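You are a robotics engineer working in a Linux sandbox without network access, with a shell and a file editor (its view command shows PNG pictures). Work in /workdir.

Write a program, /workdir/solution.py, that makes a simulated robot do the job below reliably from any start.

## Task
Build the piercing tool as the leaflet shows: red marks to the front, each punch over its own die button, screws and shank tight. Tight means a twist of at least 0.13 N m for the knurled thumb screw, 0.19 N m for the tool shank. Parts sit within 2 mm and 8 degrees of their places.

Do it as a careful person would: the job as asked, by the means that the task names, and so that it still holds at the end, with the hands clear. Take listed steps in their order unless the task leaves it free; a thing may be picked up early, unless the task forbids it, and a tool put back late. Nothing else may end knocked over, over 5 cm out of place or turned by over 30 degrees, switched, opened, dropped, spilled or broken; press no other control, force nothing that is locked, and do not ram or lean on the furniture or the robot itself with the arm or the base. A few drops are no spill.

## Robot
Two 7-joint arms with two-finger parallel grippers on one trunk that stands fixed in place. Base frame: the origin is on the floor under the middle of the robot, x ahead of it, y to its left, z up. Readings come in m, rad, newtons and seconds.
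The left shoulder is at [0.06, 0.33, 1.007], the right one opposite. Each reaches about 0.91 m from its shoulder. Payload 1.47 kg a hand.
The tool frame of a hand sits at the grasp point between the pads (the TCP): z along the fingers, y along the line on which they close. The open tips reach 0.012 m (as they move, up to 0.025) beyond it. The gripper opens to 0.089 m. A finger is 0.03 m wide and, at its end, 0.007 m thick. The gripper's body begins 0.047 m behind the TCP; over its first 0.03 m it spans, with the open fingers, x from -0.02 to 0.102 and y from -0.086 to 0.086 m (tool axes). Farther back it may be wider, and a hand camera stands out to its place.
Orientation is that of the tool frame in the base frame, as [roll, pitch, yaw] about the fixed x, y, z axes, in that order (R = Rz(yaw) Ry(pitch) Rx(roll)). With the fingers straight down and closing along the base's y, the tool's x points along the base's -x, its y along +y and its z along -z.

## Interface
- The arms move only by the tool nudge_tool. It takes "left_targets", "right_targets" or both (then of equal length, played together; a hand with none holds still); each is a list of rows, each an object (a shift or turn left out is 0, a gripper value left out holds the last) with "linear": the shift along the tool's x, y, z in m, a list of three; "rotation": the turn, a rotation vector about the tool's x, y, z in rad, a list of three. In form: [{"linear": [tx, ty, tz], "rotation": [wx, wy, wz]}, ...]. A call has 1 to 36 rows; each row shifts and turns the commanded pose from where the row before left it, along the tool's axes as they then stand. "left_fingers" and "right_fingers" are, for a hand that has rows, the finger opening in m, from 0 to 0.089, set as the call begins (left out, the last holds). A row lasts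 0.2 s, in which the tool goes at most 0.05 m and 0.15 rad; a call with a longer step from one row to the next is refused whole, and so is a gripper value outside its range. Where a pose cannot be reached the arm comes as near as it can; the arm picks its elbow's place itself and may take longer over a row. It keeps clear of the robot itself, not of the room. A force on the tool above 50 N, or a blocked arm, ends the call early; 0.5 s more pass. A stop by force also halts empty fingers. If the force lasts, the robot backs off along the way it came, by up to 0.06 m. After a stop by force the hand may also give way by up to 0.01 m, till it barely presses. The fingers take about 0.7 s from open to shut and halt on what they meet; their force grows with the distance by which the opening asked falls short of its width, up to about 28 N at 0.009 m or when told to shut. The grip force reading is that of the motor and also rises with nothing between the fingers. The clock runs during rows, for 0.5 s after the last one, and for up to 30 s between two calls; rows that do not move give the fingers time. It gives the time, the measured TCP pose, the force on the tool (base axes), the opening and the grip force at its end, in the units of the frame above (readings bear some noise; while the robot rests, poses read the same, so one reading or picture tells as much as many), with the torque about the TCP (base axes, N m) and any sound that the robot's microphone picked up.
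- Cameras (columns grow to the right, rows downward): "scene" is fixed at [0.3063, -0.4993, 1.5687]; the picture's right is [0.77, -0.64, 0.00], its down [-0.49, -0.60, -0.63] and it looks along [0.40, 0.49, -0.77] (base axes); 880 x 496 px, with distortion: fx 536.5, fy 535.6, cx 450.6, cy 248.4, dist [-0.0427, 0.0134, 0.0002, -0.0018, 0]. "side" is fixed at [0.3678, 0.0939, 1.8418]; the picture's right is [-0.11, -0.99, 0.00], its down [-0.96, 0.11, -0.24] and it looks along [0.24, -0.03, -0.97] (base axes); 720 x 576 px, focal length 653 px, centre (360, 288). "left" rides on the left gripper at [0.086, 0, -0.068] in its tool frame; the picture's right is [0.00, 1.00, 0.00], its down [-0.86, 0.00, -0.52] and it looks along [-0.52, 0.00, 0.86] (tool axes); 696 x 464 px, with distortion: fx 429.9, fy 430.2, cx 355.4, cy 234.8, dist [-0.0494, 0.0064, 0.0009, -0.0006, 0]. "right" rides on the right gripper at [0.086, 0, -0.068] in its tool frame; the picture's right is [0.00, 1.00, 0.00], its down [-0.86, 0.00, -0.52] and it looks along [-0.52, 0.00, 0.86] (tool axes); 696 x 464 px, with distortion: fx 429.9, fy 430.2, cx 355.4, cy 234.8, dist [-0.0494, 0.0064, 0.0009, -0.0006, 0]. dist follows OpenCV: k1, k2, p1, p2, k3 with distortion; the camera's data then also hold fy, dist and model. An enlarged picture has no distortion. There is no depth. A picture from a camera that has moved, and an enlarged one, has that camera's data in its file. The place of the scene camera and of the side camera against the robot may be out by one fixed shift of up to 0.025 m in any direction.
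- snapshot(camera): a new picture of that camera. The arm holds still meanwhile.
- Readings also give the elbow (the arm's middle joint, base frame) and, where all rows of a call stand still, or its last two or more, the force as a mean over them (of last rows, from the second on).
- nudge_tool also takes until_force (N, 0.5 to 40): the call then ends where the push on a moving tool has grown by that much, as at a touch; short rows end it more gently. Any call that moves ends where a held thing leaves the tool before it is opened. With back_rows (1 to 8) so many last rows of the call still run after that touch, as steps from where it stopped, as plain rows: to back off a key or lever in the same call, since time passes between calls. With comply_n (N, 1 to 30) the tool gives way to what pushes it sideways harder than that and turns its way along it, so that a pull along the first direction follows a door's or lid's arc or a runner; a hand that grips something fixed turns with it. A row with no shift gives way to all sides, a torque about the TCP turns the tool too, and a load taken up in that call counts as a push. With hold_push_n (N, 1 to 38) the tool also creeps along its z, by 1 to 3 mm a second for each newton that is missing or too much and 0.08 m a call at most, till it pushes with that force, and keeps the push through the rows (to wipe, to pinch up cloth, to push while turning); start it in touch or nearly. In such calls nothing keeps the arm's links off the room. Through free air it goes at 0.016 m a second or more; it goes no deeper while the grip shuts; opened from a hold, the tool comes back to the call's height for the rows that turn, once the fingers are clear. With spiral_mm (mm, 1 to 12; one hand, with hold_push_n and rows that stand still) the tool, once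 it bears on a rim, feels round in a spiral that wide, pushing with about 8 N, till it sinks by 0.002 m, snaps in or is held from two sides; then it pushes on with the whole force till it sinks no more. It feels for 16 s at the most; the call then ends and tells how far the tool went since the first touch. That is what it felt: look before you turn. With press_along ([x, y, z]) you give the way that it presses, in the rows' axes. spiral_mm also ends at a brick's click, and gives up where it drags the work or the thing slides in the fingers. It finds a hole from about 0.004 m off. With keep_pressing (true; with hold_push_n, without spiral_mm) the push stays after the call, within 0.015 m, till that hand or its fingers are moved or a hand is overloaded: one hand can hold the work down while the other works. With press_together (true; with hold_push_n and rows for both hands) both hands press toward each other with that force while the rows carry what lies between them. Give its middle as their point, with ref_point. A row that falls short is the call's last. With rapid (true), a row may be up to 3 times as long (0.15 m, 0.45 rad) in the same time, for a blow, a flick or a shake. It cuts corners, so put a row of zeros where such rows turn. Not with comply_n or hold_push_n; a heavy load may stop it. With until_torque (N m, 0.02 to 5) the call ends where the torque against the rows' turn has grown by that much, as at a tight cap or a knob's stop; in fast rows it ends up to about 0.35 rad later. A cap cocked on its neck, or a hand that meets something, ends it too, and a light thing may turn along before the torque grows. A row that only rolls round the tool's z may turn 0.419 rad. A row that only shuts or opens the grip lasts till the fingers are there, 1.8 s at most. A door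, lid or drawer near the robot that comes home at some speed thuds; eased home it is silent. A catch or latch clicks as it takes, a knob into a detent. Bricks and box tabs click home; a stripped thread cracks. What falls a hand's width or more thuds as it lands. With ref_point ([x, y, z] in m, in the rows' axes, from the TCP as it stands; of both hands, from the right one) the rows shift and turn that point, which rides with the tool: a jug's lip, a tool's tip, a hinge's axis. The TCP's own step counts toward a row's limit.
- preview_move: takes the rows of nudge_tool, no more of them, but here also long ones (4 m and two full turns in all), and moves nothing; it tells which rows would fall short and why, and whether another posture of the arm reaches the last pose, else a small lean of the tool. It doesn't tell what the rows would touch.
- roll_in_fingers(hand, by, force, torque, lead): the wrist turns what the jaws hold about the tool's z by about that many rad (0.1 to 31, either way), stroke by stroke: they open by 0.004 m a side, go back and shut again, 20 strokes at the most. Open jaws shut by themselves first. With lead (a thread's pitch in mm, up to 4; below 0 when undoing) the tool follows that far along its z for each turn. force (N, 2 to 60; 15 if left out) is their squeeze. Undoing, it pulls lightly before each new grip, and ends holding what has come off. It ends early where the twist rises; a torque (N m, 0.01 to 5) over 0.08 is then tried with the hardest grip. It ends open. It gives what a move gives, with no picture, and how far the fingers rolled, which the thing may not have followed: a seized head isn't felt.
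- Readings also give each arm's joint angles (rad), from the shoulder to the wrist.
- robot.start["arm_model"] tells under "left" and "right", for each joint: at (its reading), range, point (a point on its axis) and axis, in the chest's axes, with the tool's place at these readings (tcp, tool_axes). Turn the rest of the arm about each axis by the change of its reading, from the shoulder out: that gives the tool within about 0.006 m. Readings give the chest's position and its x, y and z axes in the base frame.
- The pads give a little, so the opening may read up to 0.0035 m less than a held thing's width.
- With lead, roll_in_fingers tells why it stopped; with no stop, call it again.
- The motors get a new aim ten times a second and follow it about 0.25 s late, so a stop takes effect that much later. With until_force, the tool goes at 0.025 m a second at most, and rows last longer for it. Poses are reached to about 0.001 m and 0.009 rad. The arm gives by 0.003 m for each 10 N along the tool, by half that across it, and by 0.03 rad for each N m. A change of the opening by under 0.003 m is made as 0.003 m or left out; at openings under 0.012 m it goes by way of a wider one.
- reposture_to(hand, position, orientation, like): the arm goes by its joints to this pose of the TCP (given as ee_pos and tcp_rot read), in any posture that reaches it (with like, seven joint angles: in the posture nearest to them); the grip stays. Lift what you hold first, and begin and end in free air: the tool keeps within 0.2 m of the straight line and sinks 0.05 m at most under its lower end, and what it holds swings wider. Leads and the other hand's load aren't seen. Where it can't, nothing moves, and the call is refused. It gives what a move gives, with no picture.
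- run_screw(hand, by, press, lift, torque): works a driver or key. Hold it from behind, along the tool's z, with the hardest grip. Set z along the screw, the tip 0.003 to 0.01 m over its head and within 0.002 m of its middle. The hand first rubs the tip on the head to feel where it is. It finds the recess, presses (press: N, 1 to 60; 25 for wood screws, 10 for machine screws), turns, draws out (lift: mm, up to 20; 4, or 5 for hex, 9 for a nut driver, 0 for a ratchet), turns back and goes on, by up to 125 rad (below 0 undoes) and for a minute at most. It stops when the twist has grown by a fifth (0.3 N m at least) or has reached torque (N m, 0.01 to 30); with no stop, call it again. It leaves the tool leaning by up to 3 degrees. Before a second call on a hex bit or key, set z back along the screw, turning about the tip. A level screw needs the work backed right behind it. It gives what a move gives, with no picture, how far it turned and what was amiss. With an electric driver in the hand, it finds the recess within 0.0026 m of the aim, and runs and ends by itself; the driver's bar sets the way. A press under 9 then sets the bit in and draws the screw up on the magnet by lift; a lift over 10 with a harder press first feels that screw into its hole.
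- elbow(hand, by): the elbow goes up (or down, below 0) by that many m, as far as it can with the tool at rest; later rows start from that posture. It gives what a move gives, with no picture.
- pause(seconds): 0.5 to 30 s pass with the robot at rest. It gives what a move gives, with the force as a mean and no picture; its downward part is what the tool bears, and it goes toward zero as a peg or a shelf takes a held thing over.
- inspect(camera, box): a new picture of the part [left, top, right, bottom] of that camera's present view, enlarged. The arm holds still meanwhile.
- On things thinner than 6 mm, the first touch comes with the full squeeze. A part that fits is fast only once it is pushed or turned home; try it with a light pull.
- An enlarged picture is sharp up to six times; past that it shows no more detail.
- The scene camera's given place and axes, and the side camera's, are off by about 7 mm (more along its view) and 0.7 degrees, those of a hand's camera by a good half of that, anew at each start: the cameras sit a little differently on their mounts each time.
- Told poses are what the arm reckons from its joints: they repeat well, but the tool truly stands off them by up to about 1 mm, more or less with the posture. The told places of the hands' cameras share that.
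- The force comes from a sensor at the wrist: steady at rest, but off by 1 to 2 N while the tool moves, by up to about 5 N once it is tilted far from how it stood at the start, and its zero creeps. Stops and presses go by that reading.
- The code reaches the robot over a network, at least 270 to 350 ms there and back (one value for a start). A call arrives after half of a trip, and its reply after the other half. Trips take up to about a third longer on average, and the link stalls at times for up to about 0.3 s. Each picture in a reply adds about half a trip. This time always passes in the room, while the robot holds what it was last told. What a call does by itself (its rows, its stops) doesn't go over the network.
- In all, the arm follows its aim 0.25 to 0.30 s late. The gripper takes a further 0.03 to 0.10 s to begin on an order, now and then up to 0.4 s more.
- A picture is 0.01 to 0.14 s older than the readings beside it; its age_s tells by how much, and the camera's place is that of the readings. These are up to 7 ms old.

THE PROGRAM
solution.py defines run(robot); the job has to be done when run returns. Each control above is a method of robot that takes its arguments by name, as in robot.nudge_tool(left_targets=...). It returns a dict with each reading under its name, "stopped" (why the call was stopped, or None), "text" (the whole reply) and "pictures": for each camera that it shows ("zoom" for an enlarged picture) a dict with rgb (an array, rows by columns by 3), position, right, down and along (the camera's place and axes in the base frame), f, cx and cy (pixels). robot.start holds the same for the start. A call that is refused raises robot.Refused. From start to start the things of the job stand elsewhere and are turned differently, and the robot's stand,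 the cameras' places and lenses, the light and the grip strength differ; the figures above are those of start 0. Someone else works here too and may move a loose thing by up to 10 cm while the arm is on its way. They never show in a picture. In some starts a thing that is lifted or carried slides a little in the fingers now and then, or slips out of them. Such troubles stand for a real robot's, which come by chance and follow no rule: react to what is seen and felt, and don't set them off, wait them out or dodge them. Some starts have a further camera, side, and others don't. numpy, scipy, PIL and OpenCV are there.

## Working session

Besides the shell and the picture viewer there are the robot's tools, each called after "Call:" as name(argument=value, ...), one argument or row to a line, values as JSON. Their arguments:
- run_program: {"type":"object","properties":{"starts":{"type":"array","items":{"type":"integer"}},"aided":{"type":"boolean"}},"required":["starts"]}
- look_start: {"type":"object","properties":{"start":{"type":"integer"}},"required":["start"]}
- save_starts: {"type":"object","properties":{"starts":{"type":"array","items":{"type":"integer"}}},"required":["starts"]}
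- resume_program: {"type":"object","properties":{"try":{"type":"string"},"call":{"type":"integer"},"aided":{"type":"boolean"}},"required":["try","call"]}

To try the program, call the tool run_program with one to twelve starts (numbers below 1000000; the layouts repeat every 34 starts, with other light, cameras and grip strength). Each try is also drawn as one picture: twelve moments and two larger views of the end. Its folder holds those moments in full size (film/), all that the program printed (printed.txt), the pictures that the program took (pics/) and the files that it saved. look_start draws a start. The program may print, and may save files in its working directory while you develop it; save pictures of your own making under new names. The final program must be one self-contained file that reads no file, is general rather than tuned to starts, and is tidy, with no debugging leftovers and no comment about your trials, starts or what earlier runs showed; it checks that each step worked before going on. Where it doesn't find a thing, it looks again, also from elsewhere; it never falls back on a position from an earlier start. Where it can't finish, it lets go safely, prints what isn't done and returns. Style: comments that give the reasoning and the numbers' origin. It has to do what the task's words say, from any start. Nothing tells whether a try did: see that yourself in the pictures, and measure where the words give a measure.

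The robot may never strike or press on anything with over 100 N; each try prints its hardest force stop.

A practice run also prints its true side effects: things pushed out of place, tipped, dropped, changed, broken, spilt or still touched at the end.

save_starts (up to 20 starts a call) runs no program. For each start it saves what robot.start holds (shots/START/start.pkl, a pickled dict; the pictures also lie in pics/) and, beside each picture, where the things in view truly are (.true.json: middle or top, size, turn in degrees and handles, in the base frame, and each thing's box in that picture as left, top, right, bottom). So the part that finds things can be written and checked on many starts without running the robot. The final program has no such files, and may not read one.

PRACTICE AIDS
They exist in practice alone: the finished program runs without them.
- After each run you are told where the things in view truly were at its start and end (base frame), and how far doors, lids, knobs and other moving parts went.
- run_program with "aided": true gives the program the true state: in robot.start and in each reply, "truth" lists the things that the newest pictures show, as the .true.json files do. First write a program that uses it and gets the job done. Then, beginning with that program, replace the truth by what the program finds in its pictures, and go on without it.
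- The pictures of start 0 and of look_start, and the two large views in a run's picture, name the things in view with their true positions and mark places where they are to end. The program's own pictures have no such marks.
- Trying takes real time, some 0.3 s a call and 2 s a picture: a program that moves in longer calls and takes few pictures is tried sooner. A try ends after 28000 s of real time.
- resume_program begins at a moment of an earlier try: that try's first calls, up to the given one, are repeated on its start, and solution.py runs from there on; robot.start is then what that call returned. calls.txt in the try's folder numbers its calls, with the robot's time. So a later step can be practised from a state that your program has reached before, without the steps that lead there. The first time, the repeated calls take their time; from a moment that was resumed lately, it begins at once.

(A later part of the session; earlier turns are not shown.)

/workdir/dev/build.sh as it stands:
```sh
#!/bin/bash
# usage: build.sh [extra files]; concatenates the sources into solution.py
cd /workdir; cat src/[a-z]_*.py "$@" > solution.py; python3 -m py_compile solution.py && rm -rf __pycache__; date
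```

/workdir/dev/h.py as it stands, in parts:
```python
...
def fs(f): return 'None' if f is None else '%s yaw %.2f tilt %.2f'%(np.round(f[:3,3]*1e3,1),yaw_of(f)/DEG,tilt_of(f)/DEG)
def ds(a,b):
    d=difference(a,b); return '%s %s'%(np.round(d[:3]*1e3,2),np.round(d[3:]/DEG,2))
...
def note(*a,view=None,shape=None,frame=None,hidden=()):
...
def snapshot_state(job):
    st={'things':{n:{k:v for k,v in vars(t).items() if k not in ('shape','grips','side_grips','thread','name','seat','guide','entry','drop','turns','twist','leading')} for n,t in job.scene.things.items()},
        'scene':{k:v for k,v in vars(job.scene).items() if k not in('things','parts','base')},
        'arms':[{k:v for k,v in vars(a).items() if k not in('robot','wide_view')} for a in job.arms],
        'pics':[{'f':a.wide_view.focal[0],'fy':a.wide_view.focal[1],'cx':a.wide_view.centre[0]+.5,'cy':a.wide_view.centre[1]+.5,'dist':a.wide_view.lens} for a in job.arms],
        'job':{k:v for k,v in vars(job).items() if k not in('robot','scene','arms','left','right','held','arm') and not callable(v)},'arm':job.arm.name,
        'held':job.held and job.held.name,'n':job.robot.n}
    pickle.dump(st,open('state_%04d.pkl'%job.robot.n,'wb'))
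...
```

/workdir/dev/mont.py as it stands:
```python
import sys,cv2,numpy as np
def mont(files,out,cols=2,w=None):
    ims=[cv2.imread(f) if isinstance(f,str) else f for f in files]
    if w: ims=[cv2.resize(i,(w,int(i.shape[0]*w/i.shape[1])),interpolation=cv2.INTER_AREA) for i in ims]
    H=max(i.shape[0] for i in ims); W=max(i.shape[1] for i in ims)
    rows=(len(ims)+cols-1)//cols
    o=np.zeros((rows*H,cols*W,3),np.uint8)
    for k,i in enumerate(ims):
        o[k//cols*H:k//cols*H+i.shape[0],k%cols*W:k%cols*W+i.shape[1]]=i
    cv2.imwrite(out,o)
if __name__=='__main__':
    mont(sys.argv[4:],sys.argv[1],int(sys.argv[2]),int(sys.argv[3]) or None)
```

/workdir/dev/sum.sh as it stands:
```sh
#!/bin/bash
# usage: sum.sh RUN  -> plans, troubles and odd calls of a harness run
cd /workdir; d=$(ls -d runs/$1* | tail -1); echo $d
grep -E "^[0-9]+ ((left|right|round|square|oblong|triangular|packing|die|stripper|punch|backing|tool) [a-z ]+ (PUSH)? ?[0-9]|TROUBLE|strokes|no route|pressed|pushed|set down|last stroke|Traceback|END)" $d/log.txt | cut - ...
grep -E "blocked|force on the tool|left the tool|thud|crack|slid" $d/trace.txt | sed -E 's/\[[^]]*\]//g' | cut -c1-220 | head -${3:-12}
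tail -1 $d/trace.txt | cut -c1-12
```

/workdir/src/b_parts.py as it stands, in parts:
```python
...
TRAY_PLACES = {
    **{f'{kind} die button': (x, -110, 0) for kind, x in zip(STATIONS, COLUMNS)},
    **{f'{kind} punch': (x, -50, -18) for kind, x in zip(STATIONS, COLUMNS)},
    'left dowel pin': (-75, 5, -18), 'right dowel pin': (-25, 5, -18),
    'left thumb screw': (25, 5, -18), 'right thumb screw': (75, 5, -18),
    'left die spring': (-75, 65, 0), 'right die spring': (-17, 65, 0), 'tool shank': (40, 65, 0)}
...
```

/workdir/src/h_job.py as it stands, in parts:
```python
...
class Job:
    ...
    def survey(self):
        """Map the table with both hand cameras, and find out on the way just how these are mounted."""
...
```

View /workdir/runs/035_start4/film.png

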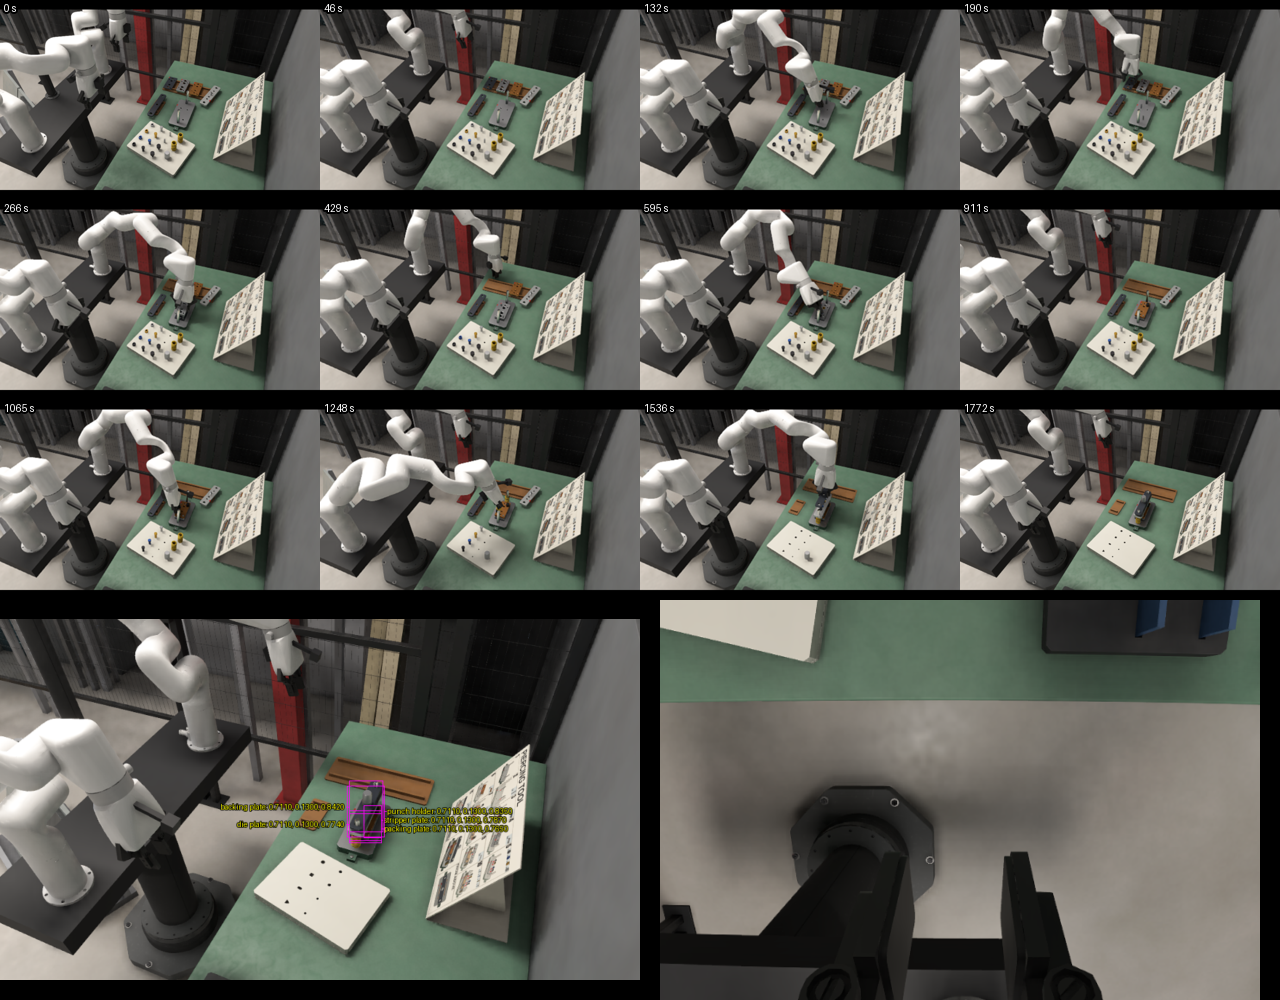

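```bash
cd /workdir; d=runs/035_start4; awk '$1>=155 && $1<=177' $d/log.txt | cut -c1-150; grep -E " stroke [0-9]" $d/log.txt | awk '$1>380 && $1<420 || $1>490 && $1<525 || $1>765' | cut -c1-150; grep "went to" $d/log.txt | cut -c1-130
```

```text
155 placed [-0.02 -0.06  0.37] [-0.   -0.   -3.03] 0.93 [np.float64(0.84)]
155 square die button  3.6 l az50 l0 at [0 0 6] w17 d8.2 spare 69 49 tw 16 24 to [711 150 767] y0
158 seen [-0.38  0.65 -0.2 ] [0.02 0.02 0.12] 0.91
161 seen [ 0.17 -0.14  0.  ] [-0.  0.  0.] 0.02
161 TROUBLE square die button it is not where it was
167 wide [ 0.58 -0.07]
168 suspect 0.77 0.85 [625.3 -44.6 762.1] yaw -101.06 tilt 0.59
169 suspect 0.68 0.11 [584.9 138.9 751.3] yaw -20.14 tilt 90.36
170 suspect 0.57 0.44 [583.3 109.7 750.9] yaw 178.69 tilt 89.17
171 suspect 0.33 0.16 [571.   79.2 745.1] yaw -178.39 tilt 1.00
177 sure 0.89 [625.7 -44.5 762.5] yaw -103.40 tilt 0.53
177 sure 0.89 [625.7 -44.5 762.5] yaw -103.40 tilt 0.53
177 sure 0.89 [625.7 -44.5 762.5] yaw -103.40 tilt 0.53
177 square die button  15.8 l az120 l5 at [0 0 7] w17 d0.0 spare 60 228 tw -51 -50 to [561 440 739] y30
381 stroke 9 turned 120 [-0.1 -0.1  0.1] [729.83 161.29 757.63] None
385 stroke 10 turned 120 [ 0.8 -0.3 -2.1] [729.82 161.29 757.63] None
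389 stroke 11 turned 120 [ 0.6  0.  -1.9] [729.88 161.26 757.63] None
395 stroke 12 turned 120 [ 0.6 -0.5 -1.9] [729.92 161.26 756.86] None
399 stroke 13 turned 120 [0.1 0.1 0.2] [729.96 161.23 756.86] None
403 stroke 14 turned 117 [ 1.2 -0.6 -0.2] [729.97 161.24 756.86] stopped in row 18 (left hand): the torque grew by 
409 stroke 15 turned 3 [-0.9 -0.3  0.9] [730.05 161.19 756.23] stopped in row 3 (left hand): the torque grew by t
494 stroke 10 turned 120 [-3.7 -0.3 -0.2] [691.78  99.72 758.02] None
498 stroke 11 turned 120 [ 0.3 -0.1  0. ] [691.52  99.7  758.02] None
504 stroke 12 turned 120 [ 0.9 -0.3 -1.5] [691.54  99.69 756.23] None
508 stroke 13 turned 120 [ 0.2 -0.7  0. ] [691.61  99.67 756.23] None
512 stroke 14 turned 118 [-1.   1.3  0.6] [691.62  99.62 756.23] stopped in row 18 (left hand): the torque grew by 
518 stroke 15 turned 3 [0.4 0.2 1.3] [691.55  99.71 756.23] stopped in row 3 (left hand): the torque grew by t
766 stroke 5 turned 160 [-0.3  0.4  0. ] [710.43 130.57 848.78] None
772 stroke 6 turned 160 [-0.1  0.5 -1.6] [710.41 130.6  846.58] None
776 stroke 7 turned 160 [-0.2  0.4 -1.7] [710.4  130.64 846.58] None
780 stroke 8 turned 160 [-1.1  1.4 -0.1] [710.39 130.66 846.58] None
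786 stroke 9 turned 11 [0.3 0.4 0.2] [710.31 130.76 845.23] stopped in row 3 (left hand): the torque grew by t
792 stroke 10 turned 4 [0.6 0.5 0.2] [710.33 130.79 845.23] stopped in row 3 (left hand): the torque grew by t
52 went to [ 0.06  0.27 -0.35] [0.15 0.12 0.26] [-2.7  0.1  3.2] None
75 went to [-0.09  0.23 -0.3 ] [-0.03 -0.14 -0.14] [-0.5  0.2  3.1] None
102 went to [ 0.28  0.43 -0.07] [ 0.06 -0.1   0.08] [ 0.6 -0.4  1.5] None
126 went to [-0.23  0.19  2.44] [ 0.    0.33 -0.13] [ 0.8 -0.7 -4.8] None
146 went to [0.13 0.16 8.13] [0.04 0.01 0.16] [ 0.   0.2 -0.2] None
214 went to [ 0.02 -0.03  8.64] [-0.09 -0.05  0.05] [ 0.6 -0.5  1.3] None
245 went to [-0.09 -0.12  8.38] [-0.09  0.2  -0.08] [ 0.  -0.4  2.1] None
269 went to [ 0.02 -0.25  8.59] [-0.25  0.07  0.31] [ 0.2 -1.1  1.3] None
302 went to [0.06 0.21 0.23] [-0.22  0.05 -0.02] [ 1.1 -1.2  1.7] None
326 went to [ 0.72  0.17 -0.4 ] [0.12 0.05 0.02] [-1.3 -0.3  4.5] None
435 went to [0.01 0.37 0.26] [ 0.16  0.01 -0.04] [2.  1.  2.8] None
542 went to [0.26 0.58 0.28] [-0.16 -0.18 -0.25] [-1.3 -0.7  5.5] None
564 went to [-0.41 -0.92 -0.74] [-0.1   0.16  0.12] [ 0.2 -0.3 -0.9] None
594 went to [0.76 0.9  0.23] [ 0.03 -0.28  0.03] [-0.1 -1.5  4.2] None
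617 went to [-0.43  0.01  5.63] [-0.03 -0.03 -0.16] [-0.1 -1.2  2. ] None
644 went to [ 0.6   0.48 17.25] [-0.21  0.07  0.08] [-0.2 -1.3  1.8] None
668 went to [-0.17  0.58 10.27] [-0.18 -0.03 -0.03] [ 0.  -0.2 -0.5] None
693 went to [0.16 0.34 7.15] [-0.1  -0.18  0.02] [-0.3 -1.2  1.9] None
712 went to [0.08 0.32 0.27] [-0.25 -0.09  0.02] [-0.6 -1.   1. ] None
731 went to [0.3  0.53 0.23] [-0.2  -0.11 -0.32] [ 0.4 -2.7  1.6] None
```

Call:
run_program(
  starts=[0,9],
  aided=true,
)

```text
start 0: the program ran to its end; ended at 2745 s after 1280 calls; force stops 0; side effects: none; picture: runs/036_start0/film.png
truly, at the start (base frame, m): packing plate middle [0.603, 0.369, 0.761], turned -93.0 degrees; die plate middle [0.828, 0.133, 0.746], turned -85.0 degrees; stripper plate middle [0.745, 0.269, 0.755], turned 31.0 degrees; punch holder middle [0.749, 0.463, 0.767], turned 134.0 degrees; backing plate middle [0.555, 0.122, 0.762], turned -84.0 degrees; round die button middle [0.597, -0.129, 0.77], turned -102.0 degrees; round punch middle [0.655, -0.142, 0.772], turned -102.0 degrees; square die button middle [0.587, -0.178, 0.77], turned -102.0 degrees; square punch middle [0.645, -0.191, 0.772], turned -102.0 degrees; oblong die button middle [0.576, -0.227, 0.77], turned -102.0 degrees; oblong punch middle [0.634, -0.24, 0.772], turned -102.0 degrees; triangular die button middle [0.566, -0.276, 0.77], turned -102.0 degrees; triangular punch middle [0.624, -0.288, 0.772], turned -102.0 degrees; dowel pin middle [0.709, -0.153, 0.769], turned -102.0 degrees; die spring middle [0.767, -0.166, 0.792], turned -102.0 degrees; dowel pin middle [0.698, -0.202, 0.769], turned -102.0 degrees
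truly, at the end (base frame, m): packing plate middle [0.711, 0.03, 0.765], turned -90.0 degrees; die plate middle [0.711, 0.03, 0.774], turned -90.0 degrees; stripper plate middle [0.712, 0.03, 0.787], turned -90.0 degrees; punch holder middle [0.711, 0.03, 0.835], turned -90.0 degrees; backing plate middle [0.555, 0.122, 0.762], turned -84.0 degrees; round die button middle [0.712, 0.074, 0.774], turned -88.0 degrees; round punch middle [0.711, 0.073, 0.812], turned -146.0 degrees; square die button middle [0.712, 0.051, 0.774], turned -90.0 degrees; square punch middle [0.787, 0.083, 0.766], turned 67.0 degrees; oblong die button middle [0.712, 0.011, 0.774], turned -91.0 degrees; oblong punch middle [0.634, -0.24, 0.772], turned -102.0 degrees; triangular die button middle [0.713, -0.013, 0.774], turned -90.0 degrees; triangular punch middle [0.624, -0.288, 0.772], turned -102.0 degrees; dowel pin middle [0.692, 0.061, 0.774], turned -92.0 degrees; die spring middle [0.712, 0.108, 0.79], turned -90.0 degrees; dowel pin middle [0.73, -0.019, 0.773], turned -101.0 degrees
square punch: it has not gone right down
square punch: it slipped out of the fingers
square punch: the left hand has no way to get there
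square punch: the left hand has no way to get there
square punch: the left hand has no way to get there
square punch: the left hand has no way to get there
square punch: the left hand has no way to get there
square punch: the left hand has no way to get there
undone ['square punch', 'oblong punch']

start 9: the program ran to its end; ended at 352 s after 177 calls; force stops 0; side effects: none; picture: runs/036_start9/film.png
truly, at the start (base frame, m): packing plate middle [0.663, 0.326, 0.761], turned -96.0 degrees; die plate middle [0.749, 0.317, 0.764], turned -96.0 degrees; stripper plate middle [0.818, 0.277, 0.763], turned -95.0 degrees; punch holder middle [0.741, 0.125, 0.762], turned 180.0 degrees; backing plate middle [0.562, 0.032, 0.762], turned -88.0 degrees; round die button middle [0.588, -0.182, 0.77], turned -95.0 degrees; round punch middle [0.647, -0.187, 0.772], turned -95.0 degrees; square die button middle [0.584, -0.232, 0.77], turned -95.0 degrees; square punch middle [0.643, -0.237, 0.772], turned -95.0 degrees; oblong die button middle [0.58, -0.282, 0.77], turned -95.0 degrees; oblong punch middle [0.639, -0.287, 0.772], turned -95.0 degrees; triangular die button middle [0.576, -0.332, 0.77], turned -95.0 degrees; triangular punch middle [0.635, -0.337, 0.772], turned -95.0 degrees; dowel pin middle [0.702, -0.192, 0.769], turned -95.0 degrees; die spring middle [0.762, -0.197, 0.792], turned -95.0 degrees; dowel pin middle [0.698, -0.242, 0.769], turned -95.0 degrees
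truly, at the end (base frame, m): packing plate middle [0.663, 0.326, 0.761], turned -96.0 degrees; die plate middle [0.749, 0.317, 0.764], turned -96.0 degrees; stripper plate middle [0.818, 0.277, 0.763], turned -95.0 degrees; punch holder middle [0.741, 0.125, 0.762], turned 180.0 degrees; backing plate middle [0.562, 0.032, 0.762], turned -88.0 degrees; round die button middle [0.588, -0.182, 0.77], turned -95.0 degrees; round punch middle [0.647, -0.187, 0.772], turned -95.0 degrees; square die button middle [0.584, -0.232, 0.77], turned -95.0 degrees; square punch middle [0.643, -0.237, 0.772], turned -95.0 degrees; oblong die button middle [0.58, -0.282, 0.77], turned -95.0 degrees; oblong punch middle [0.639, -0.287, 0.772], turned -95.0 degrees; triangular die button middle [0.576, -0.332, 0.77], turned -95.0 degrees; triangular punch middle [0.635, -0.337, 0.772], turned -95.0 degrees; dowel pin middle [0.692, 0.011, 0.773], turned -90.0 degrees; die spring middle [0.762, -0.197, 0.792], turned -95.0 degrees; dowel pin middle [0.698, -0.242, 0.769], turned -95.0 degrees
left dowel pin: it is not seen in its seat
left dowel pin: no hand can get at it
left dowel pin: no hand can get at it
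left dowel pin: no hand can get at it
left dowel pin: no hand can get at it
left dowel pin: no hand can get at it
left dowel pin: no hand can get at it
left dowel pin: no hand can get at it
undone ['left dowel pin', 'right dowel pin']
```

```bash
cd /workdir; ls runs | tail -2; for r in $(ls runs | tail -2); do dev/sum.sh $r 130 | grep -v -E "pressed| [0-3]\.[0-9] [lr] az"; done
```

```text
036_start0
036_start9
runs/036_start0
81 packing plate  7.3 l az0 l15 at [23  0  2] w56 d2.7 spare 177 26 tw 101 69 to [712  31 762] y0
102 die plate PUSH 16.9 l az56 l20 at [-76 -15   9] w0 d0.0 spare 49 63 tw 25 19 to [830 100 740] y37
110 pushed [0.  0.9 3.5] None
122 die plate  13.9 l az0 l45 at [ 1  0 12] w56 d0.0 spare 24 239 tw 67 -13 to [577 -39 740] y60
135 set down [0.88 0.45 0.36] [ 0.39 -0.35  0.34] [0.3 0.3 3.5] None
137 die plate  5.4 l az0 l15 at [15  0  8] w56 d0.0 spare 141 28 tw -7 69 to [712  31 768] y0
161 round die button  4.1 r az130 l40 at [-5  6 16] w17 d8.3 spare 293 102 tw -14 -14 to [712  74 768] y0
248 triangular die button  4.2 l az50 l40 at [ 5  6 16] w17 d8.6 spare 81 130 tw 3 21 to [712 -12 768] y0
340 strokes 13.056003428471197 left 70.0 9.999999999999998 [-1.48 -4.08 67.22]
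477 last stroke [-3.3 -1.9  0.6] [0.11 0.   0.12]
502 strokes 7.015752846583629 left 119.99999999999999 29.999999999999996 [ 2.2  -6.05 69.14]
625 last stroke [-1.5 -1.1  0.9] [0.05 0.11 0.19]
669 punch holder  7.2 l az-80 l35 at [ 0 -3 23] w10 d0.0 spare 123 199 tw -57 58 to [677 221 740] y120
682 set down [-0.15 -0.01 -0.02] [-0.39 -0.19 -0.09] [-1.8  0.6  6.6] None
756 TROUBLE square punch it has not gone right down
773 square punch  7.6 r az150 l45 at [-7  4 56] w16 d17.5 spare 45 110 tw -76 -47 to [712  51 786] y0
803 TROUBLE square punch it slipped out of the fingers
874 no route [-0.35 -0.29 -0.12  2.97 -0.76 -0.1   0.57] [378.5 412.5 852.1] yaw 15.11 tilt 125.00
876 TROUBLE square punch the left hand has no way to get there
959 no route [-0.23 -0.3   0.1   3.    0.41 -0.11 -0.28] [378.4 412.4 852.1] yaw 15.11 tilt 125.00
961 TROUBLE square punch the left hand has no way to get there
1023 no route [ 0.02  0.22  0.4   3.1   0.07 -1.13 -0.1 ] [ 420. -330. 1040.] yaw 0.00 tilt 165.00
1047 no route [-0.34 -0.3  -0.02  3.02 -0.36 -0.12  0.27] [377.8 412.4 852.1] yaw 15.14 tilt 125.00
1049 TROUBLE square punch the left hand has no way to get there
1126 no route [-0.33 -0.31 -0.02  3.01 -0.33 -0.11  0.26] [378.3 412.4 852.1] yaw 15.12 tilt 125.00
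1128 TROUBLE square punch the left hand has no way to get there
1202 no route [-0.3  -0.31  0.01  3.02 -0.15 -0.11  0.13] [378.7 412.5 852.1] yaw 15.10 tilt 125.00
1204 TROUBLE square punch the left hand has no way to get there
1277 no route [-0.33 -0.29 -0.13  2.98 -0.74 -0.09  0.56] [377.8 412.4 852.1] yaw 15.13 tilt 125.00
1279 TROUBLE square punch the left hand has no way to get there
1280 END
298 607.3 nudge l 11 {'until_force': 12}   F  T  gap 0.0561 stopped in row 9 (left hand): the force on the tool changed by as much as was asked; the commanded pose now lies on the row's line, as far along as the tool got
337 675.8 nudge r 17 {'until_force': 12}   F  T  gap 0.0196 stopped in row 14 (right hand): the force on the tool changed by as much as was asked; the commanded pose now lies on the row's line, as far along as the tool g
788 1624.6 nudge r 14 {'until_force': 12}   F  T  gap 0.0156 stopped in row 10 (right hand): the force on the tool changed by as much as was asked; the commanded pose now lies on the row's line, as far along as the tool 
797 1638.6 nudge r 14 {'until_force': 12}   F  T  gap 0.0152 stopped in row 10 (right hand): the force on the tool changed by as much as was asked; the commanded pose now lies on the row's line, as far along as the tool 
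803 1648.1 nudge r 13 {'until_force': 12}   F  T  gap 0.0 heard: thud | stopped in row 10 (right hand): the force on the tool changed by as much as was asked; the commanded pose now lies on the row's line, as far along a
1280 2744.8 
runs/036_start9
62 TROUBLE left dowel pin it is not seen in its seat
78 TROUBLE left dowel pin no hand can get at it
94 TROUBLE left dowel pin no hand can get at it
111 TROUBLE left dowel pin no hand can get at it
127 TROUBLE left dowel pin no hand can get at it
143 TROUBLE left dowel pin no hand can get at it
159 TROUBLE left dowel pin no hand can get at it
176 TROUBLE left dowel pin no hand can get at it
177 END
177 351.5 nu
```

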